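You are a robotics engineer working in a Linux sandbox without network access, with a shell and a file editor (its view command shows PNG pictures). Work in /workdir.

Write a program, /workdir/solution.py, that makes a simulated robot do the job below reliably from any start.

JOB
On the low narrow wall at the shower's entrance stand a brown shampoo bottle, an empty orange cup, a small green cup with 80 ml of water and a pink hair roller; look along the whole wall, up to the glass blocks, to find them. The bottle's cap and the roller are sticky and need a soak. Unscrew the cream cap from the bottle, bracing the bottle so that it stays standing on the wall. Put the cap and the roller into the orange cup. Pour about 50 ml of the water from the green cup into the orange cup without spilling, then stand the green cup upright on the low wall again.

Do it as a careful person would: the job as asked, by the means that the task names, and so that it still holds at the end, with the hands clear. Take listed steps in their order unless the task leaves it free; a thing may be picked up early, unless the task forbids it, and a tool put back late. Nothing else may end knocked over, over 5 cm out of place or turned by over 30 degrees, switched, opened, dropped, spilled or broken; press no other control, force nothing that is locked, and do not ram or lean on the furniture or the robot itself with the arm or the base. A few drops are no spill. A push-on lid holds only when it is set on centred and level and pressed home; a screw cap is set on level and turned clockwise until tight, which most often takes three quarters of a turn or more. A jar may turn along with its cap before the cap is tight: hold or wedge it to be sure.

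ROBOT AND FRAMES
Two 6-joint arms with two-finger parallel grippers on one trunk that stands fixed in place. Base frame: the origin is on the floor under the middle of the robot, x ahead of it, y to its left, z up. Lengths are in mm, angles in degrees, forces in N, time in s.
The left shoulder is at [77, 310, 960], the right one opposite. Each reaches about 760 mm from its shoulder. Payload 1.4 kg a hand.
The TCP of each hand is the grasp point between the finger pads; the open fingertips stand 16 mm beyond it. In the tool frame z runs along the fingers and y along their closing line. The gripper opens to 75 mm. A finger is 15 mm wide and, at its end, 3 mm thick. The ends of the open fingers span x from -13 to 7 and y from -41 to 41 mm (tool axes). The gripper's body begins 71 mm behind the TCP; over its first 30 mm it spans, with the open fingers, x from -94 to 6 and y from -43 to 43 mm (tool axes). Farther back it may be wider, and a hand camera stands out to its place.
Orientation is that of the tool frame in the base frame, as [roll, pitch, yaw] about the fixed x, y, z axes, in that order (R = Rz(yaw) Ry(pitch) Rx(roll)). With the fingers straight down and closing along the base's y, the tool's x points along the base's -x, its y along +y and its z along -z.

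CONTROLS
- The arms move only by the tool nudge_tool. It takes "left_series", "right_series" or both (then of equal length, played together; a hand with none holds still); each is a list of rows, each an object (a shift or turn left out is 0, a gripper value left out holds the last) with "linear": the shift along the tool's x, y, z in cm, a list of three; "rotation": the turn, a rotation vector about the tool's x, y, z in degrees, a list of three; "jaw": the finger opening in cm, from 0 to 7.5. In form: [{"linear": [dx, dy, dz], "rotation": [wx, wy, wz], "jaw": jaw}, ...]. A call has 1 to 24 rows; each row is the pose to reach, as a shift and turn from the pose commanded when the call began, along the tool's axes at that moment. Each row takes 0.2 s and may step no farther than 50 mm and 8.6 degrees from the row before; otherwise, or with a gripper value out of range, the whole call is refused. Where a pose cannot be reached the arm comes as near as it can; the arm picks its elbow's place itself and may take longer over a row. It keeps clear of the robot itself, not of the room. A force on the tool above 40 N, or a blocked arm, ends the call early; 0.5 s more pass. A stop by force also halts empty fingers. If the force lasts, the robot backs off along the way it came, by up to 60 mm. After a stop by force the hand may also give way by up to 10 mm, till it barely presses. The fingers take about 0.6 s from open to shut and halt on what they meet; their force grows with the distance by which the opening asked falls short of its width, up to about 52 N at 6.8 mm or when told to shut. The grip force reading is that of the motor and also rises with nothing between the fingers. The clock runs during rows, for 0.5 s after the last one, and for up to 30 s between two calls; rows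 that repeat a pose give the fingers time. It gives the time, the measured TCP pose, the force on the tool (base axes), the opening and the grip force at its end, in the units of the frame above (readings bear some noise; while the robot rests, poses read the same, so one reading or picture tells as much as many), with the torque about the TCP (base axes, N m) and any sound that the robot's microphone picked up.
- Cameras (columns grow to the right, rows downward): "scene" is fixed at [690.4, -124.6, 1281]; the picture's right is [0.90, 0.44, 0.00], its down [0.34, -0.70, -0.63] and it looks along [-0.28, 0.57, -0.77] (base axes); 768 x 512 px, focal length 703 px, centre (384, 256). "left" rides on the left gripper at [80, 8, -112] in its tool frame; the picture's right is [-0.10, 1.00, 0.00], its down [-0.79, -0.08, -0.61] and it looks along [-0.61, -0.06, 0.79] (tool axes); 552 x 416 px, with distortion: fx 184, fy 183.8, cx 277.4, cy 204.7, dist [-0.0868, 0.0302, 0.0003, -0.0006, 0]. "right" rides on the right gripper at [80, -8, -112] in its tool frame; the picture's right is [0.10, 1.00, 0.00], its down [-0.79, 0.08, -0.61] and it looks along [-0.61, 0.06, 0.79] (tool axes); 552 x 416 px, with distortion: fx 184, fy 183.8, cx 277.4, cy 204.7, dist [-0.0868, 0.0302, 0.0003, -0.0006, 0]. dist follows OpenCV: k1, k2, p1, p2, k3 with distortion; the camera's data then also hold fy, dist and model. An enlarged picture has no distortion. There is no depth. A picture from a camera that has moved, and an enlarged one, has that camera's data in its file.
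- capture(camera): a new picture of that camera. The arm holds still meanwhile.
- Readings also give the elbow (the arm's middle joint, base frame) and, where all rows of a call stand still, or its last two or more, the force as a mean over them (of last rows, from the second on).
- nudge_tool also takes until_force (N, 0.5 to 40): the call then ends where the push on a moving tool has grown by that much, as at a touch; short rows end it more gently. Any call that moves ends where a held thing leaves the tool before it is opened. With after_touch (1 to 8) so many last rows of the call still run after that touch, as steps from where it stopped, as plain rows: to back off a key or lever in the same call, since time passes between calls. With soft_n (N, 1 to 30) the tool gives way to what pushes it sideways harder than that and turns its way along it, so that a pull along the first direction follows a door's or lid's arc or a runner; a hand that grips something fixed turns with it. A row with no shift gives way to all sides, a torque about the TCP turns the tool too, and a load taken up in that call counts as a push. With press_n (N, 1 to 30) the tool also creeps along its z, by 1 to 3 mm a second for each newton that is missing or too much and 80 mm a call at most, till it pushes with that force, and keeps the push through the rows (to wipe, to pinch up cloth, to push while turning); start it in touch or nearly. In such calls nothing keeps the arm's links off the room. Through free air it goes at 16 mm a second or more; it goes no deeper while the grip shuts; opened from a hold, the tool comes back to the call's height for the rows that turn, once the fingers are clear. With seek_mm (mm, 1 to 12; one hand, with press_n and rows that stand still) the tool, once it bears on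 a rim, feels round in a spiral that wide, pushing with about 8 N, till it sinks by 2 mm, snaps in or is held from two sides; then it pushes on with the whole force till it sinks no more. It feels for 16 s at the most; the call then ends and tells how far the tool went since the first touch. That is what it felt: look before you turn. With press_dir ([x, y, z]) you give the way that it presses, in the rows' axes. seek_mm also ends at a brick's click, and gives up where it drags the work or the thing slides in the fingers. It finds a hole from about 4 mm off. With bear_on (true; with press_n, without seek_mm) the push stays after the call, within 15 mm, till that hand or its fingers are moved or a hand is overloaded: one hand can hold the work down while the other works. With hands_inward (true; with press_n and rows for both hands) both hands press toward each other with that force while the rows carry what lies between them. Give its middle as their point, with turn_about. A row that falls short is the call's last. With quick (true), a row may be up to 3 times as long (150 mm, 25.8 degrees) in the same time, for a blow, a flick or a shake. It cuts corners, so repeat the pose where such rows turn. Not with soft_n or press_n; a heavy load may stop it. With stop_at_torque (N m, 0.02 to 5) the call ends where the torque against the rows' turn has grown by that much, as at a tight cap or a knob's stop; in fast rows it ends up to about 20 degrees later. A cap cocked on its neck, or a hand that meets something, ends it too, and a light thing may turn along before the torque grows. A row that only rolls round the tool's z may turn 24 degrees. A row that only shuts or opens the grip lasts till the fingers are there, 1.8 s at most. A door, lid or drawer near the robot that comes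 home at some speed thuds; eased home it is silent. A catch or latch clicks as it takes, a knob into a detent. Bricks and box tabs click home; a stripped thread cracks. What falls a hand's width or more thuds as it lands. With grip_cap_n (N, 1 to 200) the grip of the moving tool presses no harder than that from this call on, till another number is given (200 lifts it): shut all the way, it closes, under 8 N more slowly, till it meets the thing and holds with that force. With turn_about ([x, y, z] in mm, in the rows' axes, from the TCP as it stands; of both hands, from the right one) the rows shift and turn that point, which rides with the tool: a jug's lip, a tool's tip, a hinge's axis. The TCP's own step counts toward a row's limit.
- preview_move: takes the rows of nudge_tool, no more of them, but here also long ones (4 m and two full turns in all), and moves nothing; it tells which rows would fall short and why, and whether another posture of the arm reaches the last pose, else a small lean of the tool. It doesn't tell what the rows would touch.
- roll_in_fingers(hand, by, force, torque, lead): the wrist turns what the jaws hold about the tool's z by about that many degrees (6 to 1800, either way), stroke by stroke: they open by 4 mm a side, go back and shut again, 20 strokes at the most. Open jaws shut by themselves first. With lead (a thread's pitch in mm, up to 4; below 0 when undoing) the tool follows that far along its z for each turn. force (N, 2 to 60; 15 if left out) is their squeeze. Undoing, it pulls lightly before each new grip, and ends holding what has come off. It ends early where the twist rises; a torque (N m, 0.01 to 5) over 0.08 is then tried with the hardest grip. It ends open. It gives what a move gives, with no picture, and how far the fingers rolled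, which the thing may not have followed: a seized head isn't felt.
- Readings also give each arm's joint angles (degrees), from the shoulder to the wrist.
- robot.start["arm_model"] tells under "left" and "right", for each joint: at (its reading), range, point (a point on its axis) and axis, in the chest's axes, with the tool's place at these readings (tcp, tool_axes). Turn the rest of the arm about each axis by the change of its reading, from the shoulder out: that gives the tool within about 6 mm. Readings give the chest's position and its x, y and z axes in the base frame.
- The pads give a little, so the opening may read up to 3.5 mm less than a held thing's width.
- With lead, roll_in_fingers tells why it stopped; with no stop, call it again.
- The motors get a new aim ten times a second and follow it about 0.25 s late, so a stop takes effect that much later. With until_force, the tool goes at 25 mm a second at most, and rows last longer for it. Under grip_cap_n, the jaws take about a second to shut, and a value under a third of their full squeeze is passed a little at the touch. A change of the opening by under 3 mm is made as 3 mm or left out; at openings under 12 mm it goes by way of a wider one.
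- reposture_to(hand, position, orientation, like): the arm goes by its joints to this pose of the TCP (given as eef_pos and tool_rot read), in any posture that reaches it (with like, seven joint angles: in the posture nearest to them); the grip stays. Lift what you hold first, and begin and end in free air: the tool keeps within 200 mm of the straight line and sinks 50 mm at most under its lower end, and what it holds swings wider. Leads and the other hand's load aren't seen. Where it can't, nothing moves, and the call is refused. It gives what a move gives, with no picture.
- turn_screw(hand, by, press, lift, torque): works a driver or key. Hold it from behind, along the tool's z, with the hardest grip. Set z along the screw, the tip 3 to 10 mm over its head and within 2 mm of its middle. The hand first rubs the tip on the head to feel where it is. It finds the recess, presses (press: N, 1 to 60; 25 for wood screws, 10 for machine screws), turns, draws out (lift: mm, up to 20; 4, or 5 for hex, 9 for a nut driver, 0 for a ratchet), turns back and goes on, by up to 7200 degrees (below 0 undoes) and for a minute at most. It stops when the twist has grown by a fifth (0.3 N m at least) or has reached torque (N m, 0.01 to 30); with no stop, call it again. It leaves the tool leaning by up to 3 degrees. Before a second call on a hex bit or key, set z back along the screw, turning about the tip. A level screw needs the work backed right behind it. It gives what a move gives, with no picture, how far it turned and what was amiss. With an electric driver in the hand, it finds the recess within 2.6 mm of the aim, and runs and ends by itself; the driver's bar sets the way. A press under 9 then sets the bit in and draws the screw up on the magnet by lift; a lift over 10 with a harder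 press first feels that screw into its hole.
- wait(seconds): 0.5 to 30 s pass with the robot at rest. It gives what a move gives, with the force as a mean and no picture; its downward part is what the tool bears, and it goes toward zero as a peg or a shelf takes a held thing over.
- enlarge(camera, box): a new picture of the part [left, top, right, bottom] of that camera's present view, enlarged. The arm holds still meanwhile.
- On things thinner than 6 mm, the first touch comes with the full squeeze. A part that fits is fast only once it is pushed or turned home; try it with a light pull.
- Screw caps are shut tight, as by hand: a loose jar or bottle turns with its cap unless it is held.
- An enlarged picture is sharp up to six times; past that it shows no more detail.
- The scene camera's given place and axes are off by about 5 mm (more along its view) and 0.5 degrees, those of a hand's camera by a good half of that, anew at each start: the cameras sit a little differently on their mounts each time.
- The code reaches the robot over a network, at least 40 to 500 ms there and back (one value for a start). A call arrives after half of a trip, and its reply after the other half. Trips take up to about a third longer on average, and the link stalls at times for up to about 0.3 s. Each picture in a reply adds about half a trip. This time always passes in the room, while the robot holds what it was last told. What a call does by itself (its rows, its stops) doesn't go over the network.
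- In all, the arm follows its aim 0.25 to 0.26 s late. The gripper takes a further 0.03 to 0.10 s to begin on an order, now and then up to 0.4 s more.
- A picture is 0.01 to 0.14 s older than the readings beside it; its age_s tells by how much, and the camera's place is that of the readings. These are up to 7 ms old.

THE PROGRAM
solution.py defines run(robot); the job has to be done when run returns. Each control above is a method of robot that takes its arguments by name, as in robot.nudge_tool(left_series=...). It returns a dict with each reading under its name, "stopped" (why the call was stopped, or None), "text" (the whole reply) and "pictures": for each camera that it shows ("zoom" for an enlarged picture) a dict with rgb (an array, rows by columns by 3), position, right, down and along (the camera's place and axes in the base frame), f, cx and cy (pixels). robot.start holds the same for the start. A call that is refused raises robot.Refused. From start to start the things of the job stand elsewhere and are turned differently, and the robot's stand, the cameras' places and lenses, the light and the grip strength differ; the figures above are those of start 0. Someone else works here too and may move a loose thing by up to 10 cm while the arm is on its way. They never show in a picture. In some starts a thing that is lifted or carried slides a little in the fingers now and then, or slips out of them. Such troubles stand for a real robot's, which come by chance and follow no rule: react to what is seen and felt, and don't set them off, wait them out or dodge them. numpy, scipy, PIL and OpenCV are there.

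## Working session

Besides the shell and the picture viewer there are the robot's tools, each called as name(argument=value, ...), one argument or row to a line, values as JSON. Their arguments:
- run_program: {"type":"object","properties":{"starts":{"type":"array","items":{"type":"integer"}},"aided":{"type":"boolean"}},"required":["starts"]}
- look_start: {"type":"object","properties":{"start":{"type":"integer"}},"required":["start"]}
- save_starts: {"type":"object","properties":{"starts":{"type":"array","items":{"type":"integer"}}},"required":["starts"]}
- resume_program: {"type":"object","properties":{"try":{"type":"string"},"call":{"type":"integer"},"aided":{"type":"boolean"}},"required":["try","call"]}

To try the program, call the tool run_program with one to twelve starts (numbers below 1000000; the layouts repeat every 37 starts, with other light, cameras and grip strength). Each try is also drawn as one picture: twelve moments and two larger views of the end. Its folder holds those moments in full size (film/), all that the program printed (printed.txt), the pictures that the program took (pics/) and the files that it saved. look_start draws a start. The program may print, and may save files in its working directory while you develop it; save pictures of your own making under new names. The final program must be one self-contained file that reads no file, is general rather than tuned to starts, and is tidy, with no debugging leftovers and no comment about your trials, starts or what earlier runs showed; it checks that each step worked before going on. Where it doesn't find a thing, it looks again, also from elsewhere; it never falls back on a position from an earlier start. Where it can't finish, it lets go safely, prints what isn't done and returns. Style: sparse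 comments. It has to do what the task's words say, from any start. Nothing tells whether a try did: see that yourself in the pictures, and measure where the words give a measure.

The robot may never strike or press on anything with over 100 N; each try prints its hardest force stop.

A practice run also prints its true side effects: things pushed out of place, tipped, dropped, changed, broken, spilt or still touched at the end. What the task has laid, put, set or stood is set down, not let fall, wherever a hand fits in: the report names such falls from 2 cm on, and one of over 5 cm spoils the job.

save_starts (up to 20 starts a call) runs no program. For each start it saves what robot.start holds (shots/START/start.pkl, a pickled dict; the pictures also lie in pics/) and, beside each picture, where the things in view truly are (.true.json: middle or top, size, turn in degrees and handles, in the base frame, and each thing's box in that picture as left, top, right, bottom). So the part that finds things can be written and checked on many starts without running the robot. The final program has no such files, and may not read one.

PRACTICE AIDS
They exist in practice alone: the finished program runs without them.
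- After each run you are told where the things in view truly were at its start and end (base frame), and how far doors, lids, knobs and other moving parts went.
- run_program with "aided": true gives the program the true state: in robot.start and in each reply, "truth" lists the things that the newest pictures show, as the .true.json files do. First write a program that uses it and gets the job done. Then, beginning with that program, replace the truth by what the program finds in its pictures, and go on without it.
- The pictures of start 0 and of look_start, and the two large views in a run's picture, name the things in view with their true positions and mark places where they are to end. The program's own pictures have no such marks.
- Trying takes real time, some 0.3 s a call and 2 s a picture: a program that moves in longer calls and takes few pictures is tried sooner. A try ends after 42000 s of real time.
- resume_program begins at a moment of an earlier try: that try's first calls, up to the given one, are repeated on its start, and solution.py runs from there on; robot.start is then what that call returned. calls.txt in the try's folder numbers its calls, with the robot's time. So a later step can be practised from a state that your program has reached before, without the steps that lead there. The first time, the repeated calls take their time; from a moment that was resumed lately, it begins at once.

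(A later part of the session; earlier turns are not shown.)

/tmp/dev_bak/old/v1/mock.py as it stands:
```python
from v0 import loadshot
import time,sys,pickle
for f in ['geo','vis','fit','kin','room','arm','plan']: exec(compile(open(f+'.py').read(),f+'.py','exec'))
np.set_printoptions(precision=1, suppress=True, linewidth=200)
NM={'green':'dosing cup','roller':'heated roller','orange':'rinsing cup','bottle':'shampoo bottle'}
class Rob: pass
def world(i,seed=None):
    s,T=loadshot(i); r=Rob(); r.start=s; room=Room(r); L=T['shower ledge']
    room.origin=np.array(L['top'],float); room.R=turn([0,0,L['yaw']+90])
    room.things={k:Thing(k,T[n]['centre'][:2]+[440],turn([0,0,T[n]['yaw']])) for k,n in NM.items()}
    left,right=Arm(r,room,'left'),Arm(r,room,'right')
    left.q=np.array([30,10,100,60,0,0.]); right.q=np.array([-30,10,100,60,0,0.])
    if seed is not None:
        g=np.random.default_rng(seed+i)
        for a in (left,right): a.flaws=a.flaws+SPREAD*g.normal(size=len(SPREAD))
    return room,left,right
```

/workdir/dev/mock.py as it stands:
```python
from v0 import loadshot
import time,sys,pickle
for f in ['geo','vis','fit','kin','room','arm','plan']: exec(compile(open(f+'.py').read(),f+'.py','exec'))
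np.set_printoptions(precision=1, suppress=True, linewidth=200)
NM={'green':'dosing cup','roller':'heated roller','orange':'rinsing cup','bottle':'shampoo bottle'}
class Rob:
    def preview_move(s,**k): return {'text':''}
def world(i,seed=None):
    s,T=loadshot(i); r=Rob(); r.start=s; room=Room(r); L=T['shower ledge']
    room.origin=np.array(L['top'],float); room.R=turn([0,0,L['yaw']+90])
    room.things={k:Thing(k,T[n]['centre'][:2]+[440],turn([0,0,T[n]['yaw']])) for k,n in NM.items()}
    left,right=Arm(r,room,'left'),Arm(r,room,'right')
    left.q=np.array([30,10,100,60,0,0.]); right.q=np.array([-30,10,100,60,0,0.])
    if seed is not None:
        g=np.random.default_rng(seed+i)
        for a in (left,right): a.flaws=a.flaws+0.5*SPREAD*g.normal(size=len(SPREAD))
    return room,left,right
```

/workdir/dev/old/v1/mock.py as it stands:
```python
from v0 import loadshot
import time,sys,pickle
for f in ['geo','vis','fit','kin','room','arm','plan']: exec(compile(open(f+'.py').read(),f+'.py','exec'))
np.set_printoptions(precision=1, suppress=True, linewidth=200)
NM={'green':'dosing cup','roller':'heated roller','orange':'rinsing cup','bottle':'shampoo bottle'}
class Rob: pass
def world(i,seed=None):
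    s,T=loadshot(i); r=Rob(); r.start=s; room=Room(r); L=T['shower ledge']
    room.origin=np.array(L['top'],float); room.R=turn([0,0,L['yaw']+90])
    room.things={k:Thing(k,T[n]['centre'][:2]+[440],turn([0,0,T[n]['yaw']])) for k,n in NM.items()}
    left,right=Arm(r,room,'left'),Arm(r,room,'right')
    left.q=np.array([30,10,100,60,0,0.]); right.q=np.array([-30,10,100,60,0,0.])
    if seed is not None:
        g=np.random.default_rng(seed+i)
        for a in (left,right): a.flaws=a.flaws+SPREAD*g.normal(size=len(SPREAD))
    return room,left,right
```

```bash
cd /workdir/dev && cat vis.py fit.py
```

```text
def lathe(*rings, power=2.0):
    """Corner points of a convex solid; a ring is (height, radius) or (height, half length, half width)."""
    t = np.linspace(0, 2 * np.pi, 32, endpoint=False)
    c, s = (np.sign(w) * np.abs(w) ** (2 / power) for w in (np.cos(t), np.sin(t)))
    return np.vstack([np.c_[r[1] * c, r[-1] * s, np.full(32, float(r[0]))] for r in rings])


SHAPES = {
    "orange": [("orange", lathe((0, 27.9), (95, 34)))],
    "green": [("green", lathe((0, 24.5), (60, 29.9)))],
    "roller": [("pink", lathe((0, 19.2), (2, 19.2))), ("pink", lathe((2, 17.5), (58, 17.5))),
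               ("pink", lathe((58, 19.2), (60, 19.2)))],
    "bottle": [("brown", lathe((0, 32.2, 19), (4, 34, 20.7), (139.5, 34, 20.7), (150, 30.6, 18.5),
                               (158, 23.6, 14), (162, 14, 9), power=2.3)),
               ("cream", lathe((164.6, 15.5), (183.4, 15.5), (185.4, 14)))],
    "cap": [("cream", lathe((0, 15.5), (18.8, 15.5), (20.8, 14)))],
}
GREEN_RIM = [("rim", lathe((60, 29.9)))]

# Colour, narrowest and widest radius, height.
SIZES = {"orange": ("orange", 27.9, 34, 95), "green": ("green", 24.5, 29.9, 60), "roller": ("pink", 17.5, 19.2, 60),
         "bottle": ("brown", 20.7, 34, 158), "cap": ("cream", 15.5, 15.5, 20.8)}

# Hue, hue tolerance, saturation ramp, and a channel mix that drops at the outline.
COLOURS = {
    "orange": (28, 11, (0.3, 0.5), (1, 0, -1)),
    "brown": (13, 8, (0.3, 0.5), (1, -0.6, -0.4)),
    "green": (130, 25, (0.18, 0.32), (-0.6, 1, -0.4)),
    "rim": (130, 25, (0.18, 0.32), (-0.6, 1, -0.4)),
    "pink": (322, 30, (0.05, 0.11), (0.55, -1, 0.45)),
    "cream": (52, 30, (0.005, 0.025), (0.3, 0.5, 0)),
    "dark": (0, 180, (-2, -1), (-0.3, -0.5, -0.2)),
}


class Thing:
    def __init__(self, name, p, R=None, parts=None):
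        self.name, self.parts = name, list(parts or SHAPES[name])
        self.p = np.array(p, float)
        self.R = np.eye(3) if R is None else R

    def solids(self):
        return [(colour, points @ self.R.T + self.p) for colour, points in self.parts]

    def copy(self):
        return Thing(self.name, self.p, self.R.copy(), self.parts)

    def out_of(self, p, R):
        """The thing in the world, if it lies so in the frame p, R."""
        return Thing(self.name, p + R @ self.p, R @ self.R, self.parts)

    def into(self, p, R):
        return Thing(self.name, (self.p - p) @ R, R.T @ self.R, self.parts)

    def moved(self, p, yaw=0.0):
        return Thing(self.name, p, turn(yaw * UP) @ self.R, self.parts)

    def distance(self, X):
        _, narrow, wide, height = SIZES[self.name]
        x, y, z = np.moveaxis((X - self.p) @ self.R, -1, 0)
        out = np.hypot(x, y)
        if self.name == "bottle":
            size = (np.abs(x / wide) ** 2.3 + np.abs(y / narrow) ** 2.3 + 1e-9) ** (-1 / 2.3)
            side = out * (1 - size * np.interp(z, (140, 150, 158), (1, 0.9, 0.7)))
            return np.minimum(corner(side, z - height), corner(out - 15.5, z - 186))
        side = out - np.interp(z, (0, height), (narrow, wide))
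        return corner(np.abs(side + 1.75) - 1.75 if self.name == "orange" else side, z - height)


def sample(image, q, border=cv2.BORDER_CONSTANT):
    flat = np.nan_to_num(np.clip(q.reshape(-1, 2), -9e3, 9e3)).astype(np.float32)
    count = len(flat)
    flat = np.vstack([flat, np.zeros((-count % 1024, 2), np.float32)]).reshape(-1, 1024, 2)
    out = cv2.remap(image, flat, None, cv2.INTER_LINEAR, borderMode=border)
    return out.reshape(-1, *image.shape[2:])[:count].reshape(q.shape[:-1] + image.shape[2:])


class View:
    """A picture without distortion and the pose of its camera."""

    def __init__(self, picture):
        self.raw = np.ascontiguousarray(picture["rgb"])
        self.f = picture["f"]
        self.centre = np.array([picture["cx"], picture["cy"]]) - 0.5
        self.p = np.array(picture["position"], float)
        self.R = upright([picture["right"], picture["down"], picture["along"]])
        rgb = self.raw.astype(np.float32)
        grey = rgb.mean(2)
        plain = (grey > 40) & (grey < 235) & (np.ptp(rgb, axis=2) < 0.22 * grey)
        cast = np.median(rgb[plain] / grey[plain, None], axis=0) if plain.sum() > 500 else 1
        cast = 1 + (cast - 1) * ramp(rgb.max(2, keepdims=True), 255, 200)
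        self.rgb = cv2.GaussianBlur((rgb / cast).astype(np.float32), (0, 0), 0.7)
        self.hsv = cv2.cvtColor(self.rgb, cv2.COLOR_RGB2HSV)
        self.free = np.zeros(grey.shape, np.float32)
        self.free[2:-2, 2:-2] = 1
        self.near = np.full(grey.shape, 1e4, np.float32)
        self.maps = {}

    def project(self, X):
        d = (X - self.p) @ self.R
        return d[..., :2] / np.maximum(d[..., 2:], 1) * self.f + self.centre

    def frame(self, points):
        """The part of the picture that holds the points."""
        q, size = self.project(points), np.array(self.free.shape[::-1]) - 1
        half = np.minimum(size * max(np.ptp(q, axis=0) / size) / 2 + 4, size / 2)
        middle = np.clip((q.min(0) + q.max(0)) / 2, half, size - half)
        return np.r_[middle - half, middle + half].astype(int).tolist()

    def rays(self, q):
        return np.c_[(q - self.centre) / self.f, np.ones(len(q))]

    def likeness(self, colour):
        if colour not in self.maps:
            hue, tolerance, saturation, _ = COLOURS[colour]
            h, s, v = cv2.split(self.hsv)
            like = ramp(np.abs(wrap(h - hue)), tolerance + 7, tolerance) * ramp(s, *saturation)
            if colour == "cream":
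                like *= ramp(s, 0.36, 0.26) * ramp(v, 60, 100)
            else:
                like *= ramp(v, 130, 40) if colour == "dark" else ramp(s * v, 6, 14)
            self.maps[colour] = like.astype(np.float32)
        return self.maps[colour]

    def hull(self, points):
        """Corners of a solid's outline, or None if it is not ahead of the camera."""
        points = points[(points - self.p) @ self.R[:, 2] > 8]
        if len(points) < 4:
            return None
        return points[cv2.convexHull(self.project(points).astype(np.float32), returnPoints=False)[:, 0]]

    def paint(self, image, points, value, margin=0):
        corners = self.hull(points)
        if corners is not None:
            polygon = np.clip(self.project(corners), -9e3, 9e3).round().astype(np.int32)
            cv2.fillConvexPoly(image, polygon, value)
            if margin:
                cv2.polylines(image, [polygon], True, value, 2 * margin)

    def cover(self, centres, radii):
        """Note balls that hide what lies behind them."""
        depth = (centres - self.p) @ self.R[:, 2]
        spots = np.clip(self.project(centres), -9e3, 9e3).round().astype(int)
        for i in np.argsort(-depth):
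            if depth[i] > radii[i]:
                cv2.circle(self.near, spots[i].tolist(), int(radii[i] * self.f / depth[i]), float(depth[i]), -1)

    def shows(self, X):
        q = self.project(X)
        return (sample(self.free, q) > 0.99) & (sample(self.near, q) > (X - self.p) @ self.R[:, 2])

    def outline(self, thing, others):
        """Per part: colour, the points of its outline that nothing hides, and their normals in the picture."""
        shown = self.free.copy()
        distance = lambda t: np.linalg.norm((t.p - self.p)[:2])
        for other in others:
            if other.name != thing.name and distance(other) < distance(thing):
                for _, points in other.solids():
                    self.paint(shown, points, 0, 2)
        solids = thing.solids()
        found = []
        for i, (colour, points) in enumerate(solids):
            corners = self.hull(points)
            if corners is None or ((points - self.p) @ self.R[:, 2]).min() < 20:
                continue
            corners = np.vstack([corners, corners[:1]])
            steps = np.diff(self.project(corners), axis=0)
            run = np.r_[0, np.cumsum(np.hypot(*steps.T) + 1e-6)]
            at = np.linspace(0, run[-1], int(np.clip(run[-1] / 3, 16, 110)), endpoint=False)
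            k = np.searchsorted(run, at, "right") - 1
            X = corners[k] + (corners[k + 1] - corners[k]) * ((at - run[k]) / np.diff(run)[k])[:, None]
            normals = unit(steps[k] + 1e-9) @ np.array([[0, -1], [1, 0]])
            seen = shown.copy()
            for j, (other_colour, other_points) in enumerate(solids):
                if j != i and colour not in ("cream", "rim"):
                    self.paint(seen, other_points, 0, 2 if other_colour == "cream" else 0)
            keep = (sample(seen, self.project(X) + normals) > 0.99) & self.shows(X)
            if keep.any():
                found.append((colour, X[keep], normals[keep]))
        return found

    def edges(self, colour, X, normals, reach):
        """How far along each normal the colour ends, and where such an end was found."""
        t = np.arange(-reach - 6, reach + 6.1, 0.5)
        q = self.project(X)[:, None] + normals[:, None] * t[:, None]
        like = sample(self.likeness(colour), q)
        key = sample(self.rgb, q) @ np.array(COLOURS[colour][3], np.float32)
        clear = sample(self.free, q)[:, 12:-12] > 0.99
        window = lambda a, shift: a[:, 12 + shift:len(t) - 12 + shift]
        inside = (window(like, -3) + window(like, -5) + window(like, -7)) / 3
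        outside = np.minimum(window(like, 6), window(like, 9))
        drop = window(key, -1) - window(key, 1)
        if colour == "cream":
            drop = np.abs(drop)
        score = drop * inside * (1 - outside * (0.7 if colour in ("cream", "dark", "rim") else 1))
        t = t[12:-12]
        k = np.clip((score * clear / (1 + (t / reach) ** 2)).argmax(1), 1, len(t) - 2)
        i = np.arange(len(X))
        for _ in range(2):
            k = np.clip(k + np.argmax([drop[i, k - 1], drop[i, k], drop[i, k + 1]], 0) - 1, 1, len(t) - 2)
        a, b, c = drop[i, k - 1], drop[i, k], drop[i, k + 1]
        offset = t[k] + 0.25 * np.clip((a - c) / np.minimum(a - 2 * b + c, -1e-6), -1, 1)
        return offset, (score[i, k] > 1.5) & clear[i, k] & (b >= np.maximum(a, c))

    def lines(self):
        return cv2.createLineSegmentDetector().detect(cv2.cvtColor(self.raw, cv2.COLOR_RGB2GRAY))[0]

    def align(self, room, scales):
        """Turn the camera till the straight edges in view run along the room's axes."""
        if self.lines is None:
            return np.zeros((3, 3))
        a, b = self.lines[:, 0, :2].astype(float), self.lines[:, 0, 2:].astype(float)
        length = np.hypot(*(a - b).T)
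        keep = (length > 14) & (sample(self.free, (a + b) / 2) > 0.5)
        a, b, noise = self.rays(a[keep]), self.rays(b[keep]), np.hypot(0.15, 12 / length[keep])
        normal, middle, i = unit(np.cross(a, b)), unit(a + b), np.arange(len(a))
        for scale in np.repeat(scales, 2):
            axes = self.R.T @ room
            sine = np.sqrt(np.maximum(1 - (middle @ axes) ** 2, 0.02))
            errors = np.degrees(normal @ axes / sine)
            k = np.abs(errors).argmin(1)
            J = np.cross(normal @ self.R.T, room.T[k]) / sine[i, k][:, None]
            w = 1 / noise ** 2 / (1 + (errors[i, k] / np.hypot(scale, noise)) ** 2) ** 2
            information = J.T @ (J * w[:, None])
            self.R = turn(-np.linalg.solve(information + np.eye(3), J.T @ (w * errors[i, k]))) @ self.R
        return information
Match = collections.namedtuple("Match", "share hits total")


def fit(view, things, leeway, others=(), camera=None, reaches=(8, 5, 3, 2, 2)):
    """Move the things, and the camera if its covariance is given, till the outlines lie on the edges.

    leeway holds for each thing how far it may shift (mm) and turn (degrees).
    Returns for each thing how much of its outline matches, and the camera's remaining covariance.
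    """
    size = 6 * len(things) + 6
    prior = np.diag(np.r_[np.full(6, 1e8), 1 / np.maximum(np.ravel(leeway), 1e-4) ** 2])
    if camera is not None:
        prior[:6, :6] = np.linalg.inv(camera)
    moved = np.zeros(size)
    for reach in reaches:
        H, g, matches = prior.copy(), -prior @ moved, []
        for i, thing in enumerate(things):
            hits = total = 0
            scale = view.f / np.linalg.norm(thing.p + 40 * UP - view.p)
            for colour, X, normals in view.outline(thing, [*things, *others]):
                offset, found = view.edges(colour, X, normals, max(reach, reach * scale))
                d = (X - view.p) @ view.R
                slope = np.c_[normals, -(normals * d[:, :2]).sum(1) / d[:, 2]] * view.f / d[:, 2:] @ view.R.T
                J = np.zeros((len(X), size))
                J[:, :6] = -np.c_[slope, np.radians(np.cross(X - view.p, slope))]
                J[:, 6 * i + 6:6 * i + 12] = np.c_[slope, np.radians(np.cross(X - thing.p, slope))]
                noise = 0.35 + 0.3 * scale
                w = found / (1 + (offset / (noise * reach / 1.5)) ** 2) / noise ** 2 / 3
                H += J.T @ (J * w[:, None])
                g += J.T @ (w * offset)
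                hits, total = hits + int(np.sum(found & (np.abs(offset) < 2 * noise))), total + len(X)
            matches.append(Match(hits / max(total, 1), hits, total))
        step = np.linalg.solve(H, g)
        moved += step
        for body, change in zip([view, *things], step.reshape(-1, 6)):
            body.p, body.R = body.p + change[:3], turn(change[3:]) @ body.R
    return matches, np.linalg.inv(H)[:6, :6]


def sound(match):
    return match.share > 0.55 and match.hits >= 18 or match.share > 0.36 and match.hits >= 26


def refit(view, thing, leeway, others=(), reaches=(8, 5, 3, 2, 2), rim=False):
    """A fitted copy of a thing, and its match. Against the light the green cup shows only as a dark shape."""
    rim = rim and thing.name == "green" and (view.p - thing.p) @ thing.R[:, 2] > 85
    fitted = Thing(thing.name, thing.p, thing.R, thing.parts + (GREEN_RIM if rim else []))
    (match,), _ = fit(view, [fitted], [leeway], others, reaches=reaches)
    if thing.name == "green" and not sound(match):
        shape = Thing(thing.name, thing.p, thing.R, [("dark", points) for _, points in thing.parts])
        (shape_match,), _ = fit(view, [shape], [leeway], others, reaches=reaches)
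        if shape_match.share > 0.6:
            fitted, match = shape, shape_match
    return Thing(thing.name, fitted.p, fitted.R, thing.parts), match


def standing(thing, shift):
    return [shift, shift, 0, 0, 0, 3 * shift * (thing.name == "bottle")]


def resemblance(view, name, spots):
    """How much the picture looks like that thing standing at each of the spots."""
    colour, narrow, wide, height = SIZES[name]
    side = unit(np.cross(UP, spots - view.p))[:, None]
    rise = np.array([0.05, 0.25, 0.5, 0.85, 0.93])[:, None] * height * UP
    like = view.likeness(colour)
    seen = lambda across: sample(like, view.project(spots[:, None] + rise + across * side))
    inside = sum(seen(k * narrow) for k in (-0.85, -0.4, 0.4, 0.85)) / 4
    if name == "bottle":
        inside[:, 1:3] = inside[:, [0, 3]]
    score = (inside - 0.4 * (seen(wide + 7) + seen(-wide - 7))).mean(1)
    if name == "bottle":
        score += 0.2 * sample(view.likeness("cream"), view.project(spots + 178 * UP)) * (inside.mean(1) > 0.1)
    return score


def find(view, model, spots, others, least=0.5):
    """The best match for a thing among the spots, or None if it has no more than that share of its outline."""
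    score = resemblance(view, model.name, spots)
    best, best_share = None, least
    for _ in range(4):
        k = score.argmax()
        if score[k] < 0.12 or best_share > 0.8:
            break
        score[np.linalg.norm(spots - spots[k], axis=1) < 25] = 0
        for yaw in range(-60, 91, 30) if model.name == "bottle" else [0]:
            thing = model.copy()
            thing.p, thing.R = spots[k].copy(), turn(yaw * UP) @ thing.R
            (match,), _ = fit(view, [thing], [standing(thing, 20)], others, reaches=(12, 8, 5, 3, 2, 2))
            if sound(match) and match.share > best_share:
                best, best_share = thing, match.share
    return best


def nothing_new(view, before, things):
    """Whether a fixed camera sees less of the things' places than it did before, and no change in what it sees."""
    X = np.vstack([surface(thing) for thing in things])
    now, then = view.shows(X), before.shows(X)
    if now.sum() >= then.sum() or not (now & then).any():
        return False
    new, old = (sample(v.likeness(SIZES[things[0].name][0]), v.project(X[now & then])) for v in (view, before))
    return np.abs(new - old).mean() < 0.06


def waterline(view, cup):
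    """The height at which the grey water meets the green cup's far side, or None."""
    heights = np.arange(3, 58, 0.25)
    away = aim(bearing(cup.p - view.p) + np.arange(-20, 21, 5), 0)[..., 2]
    X = cup.p + heights[:, None, None] * UP + (23.3 + 0.09 * heights)[:, None, None] * away
    at_rim = X + (view.p - X) * (cup.p[2] + 60 - X[..., 2:]) / (view.p[2] - X[..., 2:])
    open_to_view = np.linalg.norm((at_rim - cup.p)[..., :2], axis=-1).max(1) < 26
    heights, X = heights[open_to_view], X[open_to_view]
    saturation = np.median(sample(view.hsv[..., 1], view.project(X)), axis=1)
    rise = saturation[8:] - saturation[:-8]
    k = rise.argmax()
    if rise[k] < 0.15 or not view.shows(X[k:k + 9]).all():
        return None
    return np.interp((saturation[k] + saturation[k + 8]) / 2, np.sort(saturation[k:k + 9]), heights[k:k + 9])


def shows_inside(view, cup, name):
    """Whether the roller, or the cap as a pale patch on the floor, shows in the orange cup from right above."""
    disc = grid(np.arange(-24, 25), np.arange(-24, 25), [24])
    q = view.project(cup.p + disc[np.hypot(*disc[:, :2].T) < 24])
    _, saturation, value = sample(view.hsv, q).T
    like = sample(view.likeness("pink"), q) if name == "roller" else (saturation < 0.52) & (value > 30)
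    return like.mean() > 0.15


def roller_top(view, cup):
    """How far off the orange cup's axis the roller's upper end shows from right above: a bright ring round a hole."""
    spots = grid(np.arange(-36, 37), np.arange(-36, 37), [0])
    radius = np.hypot(*spots[:, :2].T).reshape(73, 73)
    bright = sample(view.likeness("pink") * view.hsv[..., 2], view.project(cup.p + 90 * UP + spots)).reshape(73, 73)
    score = cv2.filter2D(bright, -1, (radius < 18) - 2.0 * (radius < 8))
    return spots[np.where(radius < 15, score, -1).argmax()]


def room_bearing(view):
    """The bearing of the room's walls; the view's camera is levelled by them."""
    given = view.R

    def support(guess):
        view.R = given
        return np.trace(view.align(turn(guess * UP), (2, 1, 0.5)))

    guess = max(range(0, 90, 5), key=support)
    view.R = given
    view.align(turn(guess * UP), (2, 1, 0.6, 0.4, 0.3))
    swing = turn_of(view.R @ given.T)[2]
    view.R = turn(-swing * UP) @ view.R
    return guess - swing


def wall_scores(view, R, middles):
    """How plainly the wall shows at each of the middles: two dark tiles in a white frame, and glass toward R's x."""
    shade = np.where(view.free < 1, np.nan, np.log(view.rgb.min(2) + 10))
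    eye = (view.p - middles.mean(0)) @ R
    (x, y, z), near = np.eye(3), np.sign(eye[1])

    def line(start, end, brighter=None, width=2, count=12):
        X = middles[:, None] + np.linspace(start, end, count) @ R.T
        side = width * unit(np.cross(R @ np.subtract(end, start), X.mean((0, 1)) - view.p))
        a, b, c = (sample(shade, view.project(X + k * side), cv2.BORDER_REPLICATE) for k in (-1, 0, 1))
        contrast = 6 * (b - np.maximum(a, c)) if brighter is None else 4 * (c - a) * np.sign(side @ R @ brighter)
        return np.nan_to_num(np.tanh(contrast)).mean(1)

    along = lambda v, height, way: line((-245, v * near, height), (235, v * near, height), way, count=30)
    across = lambda u, *look: line((u, -27, 0), (u, 27, 0), *look)
    return (3 * along(33, 0, near * y) + 3 * along(-33, 0, -near * y) + along(40, -10, z)
            + sum(across(u, way * x) for u, way in ((-256, 1), (-249, -1), (53, 1), (59, -1), (235, 1)))
            + across(-252, None, 8) + across(56, None, 6) + line((-250, 40 * near, -15), (-250, 40 * near, -200), -x)
            + (eye[0] < 200) * line((243, -33 * near, 15), (243, -33 * near, 250), -near * y))


def find_wall(view, heading, things):
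    """Score, middle and axes of the wall's top that the things stand on; its y axis points to the robot's side."""
    choices = [(0, None, None)]
    for quarter in range(4):
        R = turn((heading + 90 * quarter) * UP)
        feet = np.array([thing.p for thing in things]) @ R
        low, high = feet.max(0) - [228, 40, 0], feet.min(0) + [242, 40, 0]
        middles = grid(np.arange(low[0], high[0], 1.5), np.arange(low[1], high[1], 1.5), feet[:1, 2]) @ R.T
        if len(middles) and feet[0, 1] < 0:
            scores = wall_scores(view, R, middles)
            choices.append((scores.max(), middles[scores.argmax()], R))
    return max(choices, key=lambda choice: choice[0])
```

```bash
cd /workdir/dev && cat e22.py; echo ------; cat x1.py; echo ------; cat rp.py; echo -----; sed -n '460,490p' ../runs/061_start295/calls.txt | cut -c1-200; cat ../runs/061_start295/printed.txt
```

```text
def body(robot):
    job=restore('055_start88',331); arm=job.left; self=job
    for a in job.arms: a.read(robot.start)
    first, last = tilt_to_keep(62.1) - 11, tilt_to_keep(12.1)
    heading,way,place=40,180,np.array([350,195,440.])
    toward=aim(heading + way, 0)[:, 2]; side=np.cross(UP,toward)
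    def poses(tilts):
        R = arm.upright_at(place, aim(heading, 90))[1]
        p,R=pour_poses(arm.held, self.room.things["orange"], R, toward, np.array(tilts))
        return p+ramp(np.array(tilts),0,20)[:,None]*(SIDE*side+HIGH*UP),R
    arm.travel(arm.solve(*poses([0]))[0], pace=12)
    self.look_at(arm, "orange")
    arm.sweep(*poses(np.linspace(0, first, 12)), pace=10)
    for _ in range(4):
        self.look_at(arm, "orange")
        p, R = (part[0] for part in poses([first]))
        settled = sound(arm.held_match) and np.linalg.norm(p - arm.place()[0]) < 4
        arm.line(p, R, within=1)
        if settled: break
    path = arm.solve(*poses(pour_tilts(first, last)))
    builtins.print(first,last,pour_tilts(first,last),self.room.things['orange'].p)
    arm.send(path)
    robot.wait(seconds=1)
    robot.enlarge(camera='left',box=[180,0,380,150])
def pour_poses(held, cup, R, toward, tilts):
    lip = held.p + 60 * held.R[:, 2] + 29.9 * toward @ R
    inset = np.interp(tilts, (0, 27, 45, 70), INSET)
    slope = np.radians(tilts + 5)
    rise = np.maximum((inset * np.cos(slope) + 5) / np.sin(slope), np.interp(tilts, (0, 60), (20, 4)))
    turns = Rotation.from_rotvec(tilts[:, None] * np.cross(UP, toward), degrees=True).as_matrix() @ R
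    return cup.p + (95 + np.minimum(rise, 68))[:, None] * UP + (inset - 34)[:, None] * toward - turns @ lip, turns
INSET,SIDE,HIGH=(-8,15,20,23),0,0
run=spied(body)
------
import numpy as np, os
from scipy.spatial.transform import Rotation as Ro
def run(robot):
    side='left'; g=np.random.default_rng(int.from_bytes(os.urandom(4),'big'))
    def T(): return {t['name']:t for t in robot.capture(camera=side)['truth']}
    s=robot.start; R=Ro.from_euler('xyz',s[side+'_tool_rot'],degrees=True).as_matrix()
    r=g.choice([0,10.]); a=np.radians(135+g.uniform(-25,25)); want=np.array([348+r*np.cos(a),76+r*np.sin(a),539 if r==0 else 536])
    for _ in range(4):
        c=T()['shampoo bottle cap']; e=want-c['centre']
        if np.abs(e).max()<1.2: break
        robot.nudge_tool(**{side+'_series':[{'linear':(k*e@R/10).tolist()} for k in (.3,.7,1)]})
    else: c=T()['shampoo bottle cap']
    robot.nudge_tool(**{side+'_series':[{'jaw':3.57}]*3},grip_cap_n=200)
    d=T()['shampoo bottle cap']
    print('r',r,'from',np.subtract(c['centre'],[348,76,0]),c['tilt'],'to',np.subtract(d['centre'],[348,76,0]),d['tilt'],'spin',d['yaw']-c['yaw'])
------
from mock import *
import glob,json
def pic(f):
    j=json.load(open(f[:-3]+'json')); j['rgb']=cv2.imread(f)[...,::-1]; return j
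s0,_T=loadshot(0)
class Replay:
    """replays the looks of a run; the side of each picture is told by its name-less pose (ease of the inverse)"""
    def __init__(s,run):
        s.d=glob.glob(f'/workdir/runs/{run}')[0]+'/pics/'; s.start=s0; s.cur=None
        s.eye=np.array(json.load(open(s.d+'000_scene.json'))['position'])
        s.zs={int(f[len(s.d):].split('_')[0]):f for f in glob.glob(s.d+'*zoom.png')}; s.sc=sorted(glob.glob(s.d+'*scene.png'))
        s.js={k:json.load(open(f[:-3]+'json')) for k,f in s.zs.items()}
        s.scene=sorted(k for k,j in s.js.items() if np.linalg.norm(j['position']-s.eye)<1); s.hand=sorted(set(s.zs)-set(s.scene))
        s.room=Room(s); s.room.locate_wall(); s.cur=s.scene[1]; s.room.survey(STANDING); s.arms={}
        for side in 'left','right':
            arm=Arm(s,s.room,side); v=View(s0['pictures'][side]); p,R=arm.chain.forward(arm.q)[:2]; s.arms[side]=arm,(v.p-p)@R,R.T@v.R
            arm.q=np.array([30 if side=='left' else -30,10,100,60,0,0.]); arm.parked=True
        s.left,s.right=s.arms['left'][0],s.arms['right'][0]
    def capture(s,camera): return {'pictures':{'scene':pic(s.sc[-1])}}
    def enlarge(s,**k): return {'pictures':{'zoom':pic(s.zs[s.cur])}}
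    def preview_move(s,**k): return {'text':''}
    def at(s,k,side):
        arm,off,ax=s.arms[side]; j=s.js[k]; R=upright([j['right'],j['down'],j['along']])@ax.T
        arm.q=arm.chain.inverse(j['position']-R@off,R); s.cur=k; return arm
    def bearings(s):
        for k,side in zip(s.hand,['right']*2+['left']*2+['right']*4+['left']*4):
            arm=s.at(k,side); arm.calibrate() if s.js[k]['f']>300 else arm.look()
            arm.q=np.array([30 if side=='left' else -30,10,100,60,0,0.])
-----
460 653.3 s nudge_tool
461 655.4 s nudge_tool
462 657.3 s nudge_tool
463 658.3 s nudge_tool
464 658.3 s enlarge
465 658.9 s preview_move
466 663.4 s nudge_tool
467 668.0 s nudge_tool
468 668.1 s enlarge
469 668.4 s enlarge
470 674.1 s nudge_tool
471 674.1 s enlarge
472 674.4 s enlarge
473 676.0 s nudge_tool
474 677.0 s nudge_tool
475 678.0 s nudge_tool
476 678.0 s enlarge
477 679.6 s nudge_tool
478 679.7 s preview_move
479 684.0 s nudge_tool
480 689.2 s nudge_tool
481 689.3 s enlarge
482 690.8 s preview_move
483 695.4 s nudge_tool
484 700.0 s nudge_tool
485 700.0 s enlarge
486 700.4 s enlarge
487 702.5 s nudge_tool
488 703.5 s nudge_tool
489 703.6 s enlarge
490 705.1 s nudge_tool
Done.
```

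```bash
cd /workdir/runs && ls 061_start295 061_start295/pics | tail -40; ls 061_start265/pics | wc -l; cat 061_start265/printed.txt; cat ../dev/kin.py
```

```text
565_zoom.json
565_zoom.png
570_zoom.json
570_zoom.png
572_zoom.json
572_zoom.png
578_zoom.json
578_zoom.png
580_zoom.json
580_zoom.png
586_zoom.json
586_zoom.png
595_zoom.json
595_zoom.png
596_zoom.json
596_zoom.png
602_zoom.json
602_zoom.png
603_zoom.json
603_zoom.png
606_zoom.json
606_zoom.png
609_zoom.json
609_zoom.png
611_zoom.json
611_zoom.png
617_zoom.json
617_zoom.png
623_zoom.json
623_zoom.png
625_zoom.json
625_zoom.png
627_zoom.json
627_zoom.png
637_zoom.json
637_zoom.png
638_zoom.json
638_zoom.png
642_zoom.json
642_zoom.png
422
Trouble: the fingers did not close on the cap
Trouble: the fingers did not close on the cap
Trouble: the fingers did not close on the cap
Trouble: the fingers did not close on the cap
Done.
def hand_solids(opening):
    """Convex pieces of the hand in its tool frame."""
    solids = [grid((-94, 6.5), (-43, 43), (-86, -62)), grid((-94, -72), (-12, 12), (-107, -86)),
              lathe((-192, 29), (-86, 29)) + [-44.5, 0, 0]]
    for side in (1, -1):
        for profile in ([(6.5, 16, 3), (-6.5, 16, 3), (6.5, -10, 7), (-29, -10, 7)],
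                        [(6.5, -10, 7), (-29, -10, 7), (6.5, -50, 22), (-68, -50, 22)],
                        [(6.5, -50, 22), (-58, -40, 18), (-94, -52, 22), (-94, -70, 22), (6.5, -70, 22)]):
            solids.append(np.array([(x, side * (opening / 2 + k * thick), z)
                                    for x, z, thick in profile for k in (0, 1)]))
    return solids


def finger_outlines(opening):
    """The fingers as the hand's camera sees them; a level is (z, far x, inner y, outer y)."""
    levels = (16, -6.5, 0.03, 1.82), (-12, -31, 0.48, 6.95), (-40, -58, 1.5, 18.7)
    return [("dark", np.array([(x, side * (opening / 2 + y), z)
                               for z, far, *ys in pair for x in (6.5, far) for y in ys]))
            for side in (1, -1) for pair in itertools.pairwise(levels)]


@functools.lru_cache
def hand_points(opening):
    """Points strewn over the hand's surface, with its camera."""
    points, camera = [], [grid((68, 100), (-19, 19), (-134, -101)), grid((-15, 70), (-12, 12), (-124, -114))]
    for solid in hand_solids(opening) + camera:
        hull = ConvexHull(solid)
        for corners in solid[hull.simplices]:
            n = int(np.linalg.norm(corners - np.roll(corners, 1, 0), axis=1).max() / 8) + 1
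            points += [np.array([i, j, n - i - j]) @ corners / n for i in range(n + 1) for j in range(n + 1 - i)]
    points = np.array(points)
    cell = np.where(points[:, 2:] > -30, 5, 13)
    order = np.argsort(-np.linalg.norm(points - [-25, 0, -60], axis=1))
    return points[order][np.unique(np.c_[np.floor(points / cell), cell][order], axis=0, return_index=True)[1]]


class Chain:
    """Closed-form kinematics. The angles are heading, shoulder, elbow, wrist pitch, wrist swing and roll."""

    def __init__(self, model, chest):
        at, point = model["at"], np.array(model["point"]) + chest
        axes = np.array(model["tool_axes"])
        self.base = np.r_[point[0, :2], point[1, 2]]
        self.lead = np.linalg.norm(point[1] - self.base)
        self.upper = np.linalg.norm(point[3] - point[1])
        fore = point[4] - point[3]
        self.fore = np.linalg.norm(fore)
        self.crook = at[1] + at[3] - np.degrees(np.arccos(fore[2] / self.fore))
        swing_axis = np.array(model["axis"][5])
        wrist = point[5] + swing_axis * ((point[4] - point[5]) @ swing_axis)
        self.wrist = np.linalg.norm(wrist - point[4])
        self.tool = axes @ (np.array(model["tcp"]) + chest - wrist) * [1, 0, 1]
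        span = np.array(model["range"])
        self.low = np.r_[-110, span[1, 0], self.crook + 21, span[4, 0], span[5, 0] - 90, span[6, 0]]
        self.high = np.r_[110, span[1, 1], span[3, 1], span[4, 1], span[5, 1] - 90, span[6, 1]]

    @staticmethod
    def plane(heading):
        ahead = np.stack([np.cos(heading), np.sin(heading), 0 * heading], -1)
        return ahead, np.cross(UP, ahead), lambda a: ahead * np.sin(a)[..., None] + UP * np.cos(a)[..., None]

    def forward(self, q):
        """Tool position and axes, and the joints' places and axes."""
        heading, shoulder, elbow, pitch, swing, roll = np.moveaxis(np.radians(q), -1, 0)
        ahead, left, along = self.plane(heading)
        S = self.base + self.lead * ahead
        E = S + self.upper * along(shoulder)
        K = E + self.fore * along(shoulder + elbow - np.radians(self.crook))
        d, n = along(shoulder + elbow + pitch), along(shoulder + elbow + pitch + np.pi / 2)
        W = K + self.wrist * d
        z = d * np.cos(swing)[..., None] + left * np.sin(swing)[..., None]
        x = n * np.cos(roll)[..., None] + np.cross(z, n) * np.sin(roll)[..., None]
        R = np.stack([x, np.cross(z, x), z], -1)
        places = np.stack([self.base + 0 * S, S, E, K, W, W], -2)
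        return W + R @ self.tool, R, places, np.stack([UP + 0 * S, left, left, left, -n, z], -2)

    def inverse(self, p, R):
        W = p - R @ self.tool - self.base
        heading = np.arctan2(W[..., 1], W[..., 0])
        ahead, left, along = self.plane(heading)
        x, z = R[..., 0], R[..., 2]
        dot = lambda a, b: (a * b).sum(-1)
        swing = np.arcsin(np.clip(dot(z, left), -1, 1))
        tilt = np.pi + np.arctan2(-dot(z, ahead), -z[..., 2])
        n = along(tilt + np.pi / 2)
        roll = np.arctan2(dot(x, np.cross(z, n)), dot(x, n))
        K = W - self.wrist * along(tilt) - self.lead * ahead
        cosine = (dot(K, K) - self.upper ** 2 - self.fore ** 2) / (2 * self.upper * self.fore)
        bend = np.arccos(np.clip(cosine, -1, 1))
        shoulder = np.arctan2(dot(K, ahead), K[..., 2]) - np.arctan2(
            self.fore * np.sin(bend), self.upper + self.fore * np.cos(bend))
        elbow = bend + np.radians(self.crook)
        return np.degrees(np.stack([heading, shoulder, elbow, tilt - shoulder - elbow, swing, roll], -1))

    def leeway(self, q):
        """By how many degrees the angles keep inside their ranges."""
        return np.minimum(q - self.low, self.high - q).min(-1)

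    def torques(self, q, load):
        """What gravity asks of each joint (N m) with that load (kg) in the fingers."""
        p, R, places, axes = self.forward(q)
        E, K, W = (places[..., i, :] for i in (2, 3, 4))
        masses = ((p, load, 6), (p + R @ [-40, 0, -115], 1.0, 6), (W, 0.4, 4), (K, 0.5, 3), ((E + K) / 2, 0.5, 3),
                  (E, 1.2, 2))
        levers = np.cross(axes, UP)
        return sum(9.81e-3 * mass * ((X[..., None, :] - places) * levers).sum(-1) * (np.arange(6) < joints)
                   for X, mass, joints in masses)

    def links(self, q):
        """Centres and radii of balls that fill the arm's links, as wide as the robot's own guard takes them."""
        _, _, places, axes = self.forward(q)
        S, E, K, W = (places[..., i, :] for i in (1, 2, 3, 4))
        left, back = axes[..., 1, :], -axes[..., 4, :]
        knee = E - 55 * np.cross(left, unit(K - E))
        housings = (E, 20, 40), (knee + 0.15 * (K - knee), 45, 43), (knee + 0.29 * (K - knee), 18, 34), (K, 9, 43)
        balls = [(centre + side * half * left, radius) for centre, half, radius in housings for side in (1, -1)]
        balls += [(S + k * (E - S), 39) for k in np.linspace(0.25, 0.85, 6)] + [(knee, 36)]
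        balls += [(knee + k * (K - knee), 37) for k in np.linspace(0.43, 0.85, 4)]
        balls += [((K + W) / 2 - 45 * back, 33), (W - 30 * back, 37), (W - 59 * back, 39)]
        return np.stack([b[0] for b in balls], -2), np.array([b[1] for b in balls], float)


def aim(heading, pitch, roll=0.0):
    """Tool axes with the fingers pointing toward heading, pitch degrees below level, the camera underneath."""
    angles = np.stack(np.broadcast_arrays(heading, 90.0 + np.asarray(pitch), roll), -1)
    return Rotation.from_euler("ZYZ", angles.reshape(-1, 3), degrees=True).as_matrix().reshape(
        angles.shape[:-1] + (3, 3))


def surface(thing):
    """Points over the outside of a thing."""
    rings = [points.reshape(-1, 32, 3)[:, ::2] for _, points in thing.solids()]
    return np.vstack([np.linspace(a, b, int(np.linalg.norm(b[0] - a[0]) / 12) + 2).reshape(-1, 3)
                      for ring in rings for a, b in itertools.pairwise(ring)])
```

```bash
cd /workdir/dev && cat spy.py | head -80; cat t_pose.py; ls ../runs/061_start295/pics | grep png | awk -F_ '$1>400 && $1<500' | tr '\n' ' '; python3 - <<'P'
import cv2,numpy as np,glob
d='/workdir/runs/061_start295/pics/'
fs=[f for f in sorted(glob.glob(d+'*zoom.png')) if 420<int(f[len(d):].split('_')[0])<490]
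ims=[]
for f in fs:
    im=cv2.resize(cv2.imread(f),(384,288)); cv2.putText(im,f[len(d):len(d)+3],(4,20),0,0.7,(0,0,255),2); ims.append(im)
while len(ims)%5: ims.append(0*ims[0])
cv2.imwrite('/tmp/a.png',np.vstack([np.hstack(ims[i:i+5]) for i in range(0,len(ims),5)]))
P
```

```text
import pickle, time, traceback, sys
np.set_printoptions(precision=1, suppress=True, linewidth=200)
NM={'green':'dosing cup','roller':'heated roller','orange':'rinsing cup','bottle':'shampoo bottle','cap':'shampoo bottle cap'}
class Spy:
    def __init__(s,robot):
        s.r=robot; s.start=robot.start; s.Refused=robot.Refused; s.log=[]; s.truth={}; s.note(robot.start); s.t=0
    def note(s,o):
        for t in o.get('truth',[]) or []: s.truth[t['name']]=t
        if 't' in o: s.t=o['t']
    def __getattr__(s,name):
        def call(**kw):
            o=getattr(s.r,name)(**kw); s.note(o)
            e=dict(o)
            if e.get('pictures'): e['pictures']={k:{**p,'rgb':cv2.imencode('.png',p['rgb'])[1]} for k,p in e['pictures'].items()}
            s.log.append((name,kw,e))
            if o.get('stopped') or 'short' in o.get('text','') or 'sound' in o.get('text','') or 'heard' in o.get('text',''): print('  !!',len(s.log),name,o.get('stopped'),[l for l in o['text'].split('\n') if 'short' in l or 'sound' in l or 'heard' in l])
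            return o
        return call
    def T(s,k):
        t=s.truth.get(NM[k]); return t and f"{k}{[int(x) for x in t['centre']]} y{t['yaw']:.0f} t{t['tilt']}"+''.join(f' {a}={b}' for a,b in t.items() if a not in('name','centre','size','yaw','tilt','foot_top_z'))
    def save(s): pickle.dump((s.start,s.log),open('log.pkl','wb')); pickle.dump(VIEWS,open('views.pkl','wb'))
def trace(cls,name,show):
    f=getattr(cls,name)
    def g(self,*a,**k):
        t=time.process_time(); o=f(self,*a,**k); print(f'[{len(SPY.log)} {SPY.t:.0f}s cpu{time.process_time()-t:.1f}] {getattr(self,"side","")[:1]} {name}',show(self,o,*a,**k)); return o
    setattr(cls,name,g)
def _look(self,o):
    return (f'held {self.held_match.share:.2f}/{self.held_match.hits} {self.held.p} {self.held.R[:,2]*57.3} ' if self.held else '')+' '.join(f'{k[0]}{m.share:.2f}/{m.hits}' for k,m in o[1].items())+f' vague {self.vagueness():.1f}'
def overlay(self,view):
    VIEWS.append((len(SPY.log),view.p,view.R,np.packbits(view.free>0.5),[(t.name,t.p,t.R,len(t.parts)) for t in list(self.room.things.values())+([self.held.out_of(*self.place())] if self.held else [])]))
VIEWS=[]
_l=Arm.look
def look(self):
    a=self.place(); b={k:t.p for k,t in self.room.things.items()}; o=_l(self)
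    overlay(self,o[0]); print(f'[{len(SPY.log)} {SPY.t:.0f}s] {self.side[0]} look',_look(self,o),'jump',difference(self.place(),a),'things',' '.join(f'{np.linalg.norm(t.p-b[k]):.1f}' for k,t in self.room.things.items())); return o
Arm.look=look
import builtins
_OUT=open('trace.txt','w')
def print(*a,**k): builtins.print(*a,file=_OUT,flush=True)
trace(Arm,'calibrate',lambda s,o:(s.mount,round(s.mount_match,2)))
trace(Arm,'travel',lambda s,o,goal,*a,**k:f'q {goal[o].round()} err {np.round(s.q-goal[o],2).tolist()}')
trace(Arm,'line',lambda s,o,p,R,**k:f'{p} miss {difference(s.place(),(p,R))}')
_s=Arm.send
def send(self,goals):
    _s(self,goals); m=self.place()[0]-self.place(goals[-1])[0]
    if np.linalg.norm(m)>11 and sys._getframe(1).f_code.co_name=='follow': print(f'[{len(SPY.log)}] MISS',m)
Arm.send=send
trace(Arm,'relax',lambda s,o:f'by {sys._getframe(2).f_code.co_name}')
trace(Arm,'back_off',lambda s,o:s.place()[0])
trace(Arm,'anchor',lambda s,o:f'adrift {s.adrift}')
trace(Arm,'jaw',lambda s,o,*a:f'{a} {o}')
trace(Job,'survey',lambda s,o,names:f'unseen {set(names)-o[0] or ""} moved {o[1] or ""}')
def spied(body):
    def run(robot):
        global SPY
        SPY=Spy(robot)
        try: body(SPY)
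        except Exception: print(traceback.format_exc()); builtins.print(traceback.format_exc()[-500:])
        finally: SPY.save()
    return run
import io,os
class _P(pickle.Pickler):
    def persistent_id(s,o):
        if isinstance(o,Spy): return 'robot'
        if isinstance(o,type) and o.__module__==__name__: return o.__name__
class _U(pickle.Unpickler):
    def persistent_load(s,i): return SPY if i=='robot' else globals()[i]
def checkpoint(job):
    with supposing(job.room.eye,maps={},rgb=None,hsv=None,raw=None,near=None), supposing(job.room,sighted={}): _P(open(f'ck{BASE+len(SPY.log)}.pkl','wb')).dump(job)
BASE=0
def restore(run,call):
    global BASE
    BASE=call; SPY.log+=[]; return _U(open(f'/workdir/runs/{run}/ck{call}.pkl','rb')).load()
def _ck(name):
    f=getattr(Job,name)
    def g(self,*a,**k):
        o=f(self,*a,**k); checkpoint(self); print(f'CK {BASE+len(SPY.log)} after {name}'); return o
    setattr(Job,name,g)
from mock import *
import glob,json
d=glob.glob(f'/workdir/runs/{sys.argv[1]}')[0]+'/pics/'; side=sys.argv[2]; lo,hi=int(sys.argv[3]),int(sys.argv[4])
s0,T=loadshot(0); r=Rob(); r.start=s0; room=Room(r); arm=Arm(r,room,side)
v=View(s0['pictures'][side]); p,R=arm.chain.forward(arm.q)[:2]; off,ax=(v.p-p)@R,R.T@v.R
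eye=np.array(json.load(open(d+'000_scene.json'))['position'])
for f in sorted(glob.glob(d+'*.json')):
    n=int(f[len(d):].split('_')[0])
    if not lo<=n<=hi: continue
    j=json.load(open(f))
    if np.linalg.norm(j['position']-eye)<1: print(f[len(d):-5],'scene',round(j['f'])); continue
    R=upright([j['right'],j['down'],j['along']])@ax.T; p=j['position']-R@off; q=arm.chain.inverse(p,R)
    print(f[len(d):-5],round(j['f']),'p',p,'z',R[:,2].round(2).tolist(),'q',q,'ease',round(float(arm.ease(q)),1))
403_zoom.png 413_zoom.png 417_zoom.png 420_zoom.png 429_zoom.png 430_zoom.png 434_zoom.png 435_zoom.png 439_zoom.png 443_zoom.png 447_zoom.png 451_zoom.png 457_zoom.png 458_zoom.png 461_zoom.png 462_zoom.png 465_zoom.png 471_zoom.png 477_zoom.png 478_zoom.png 482_zoom.png 483_zoom.png 489_zoom.png 490_zoom.png 493_zoom.png 498_zoom.png 
```

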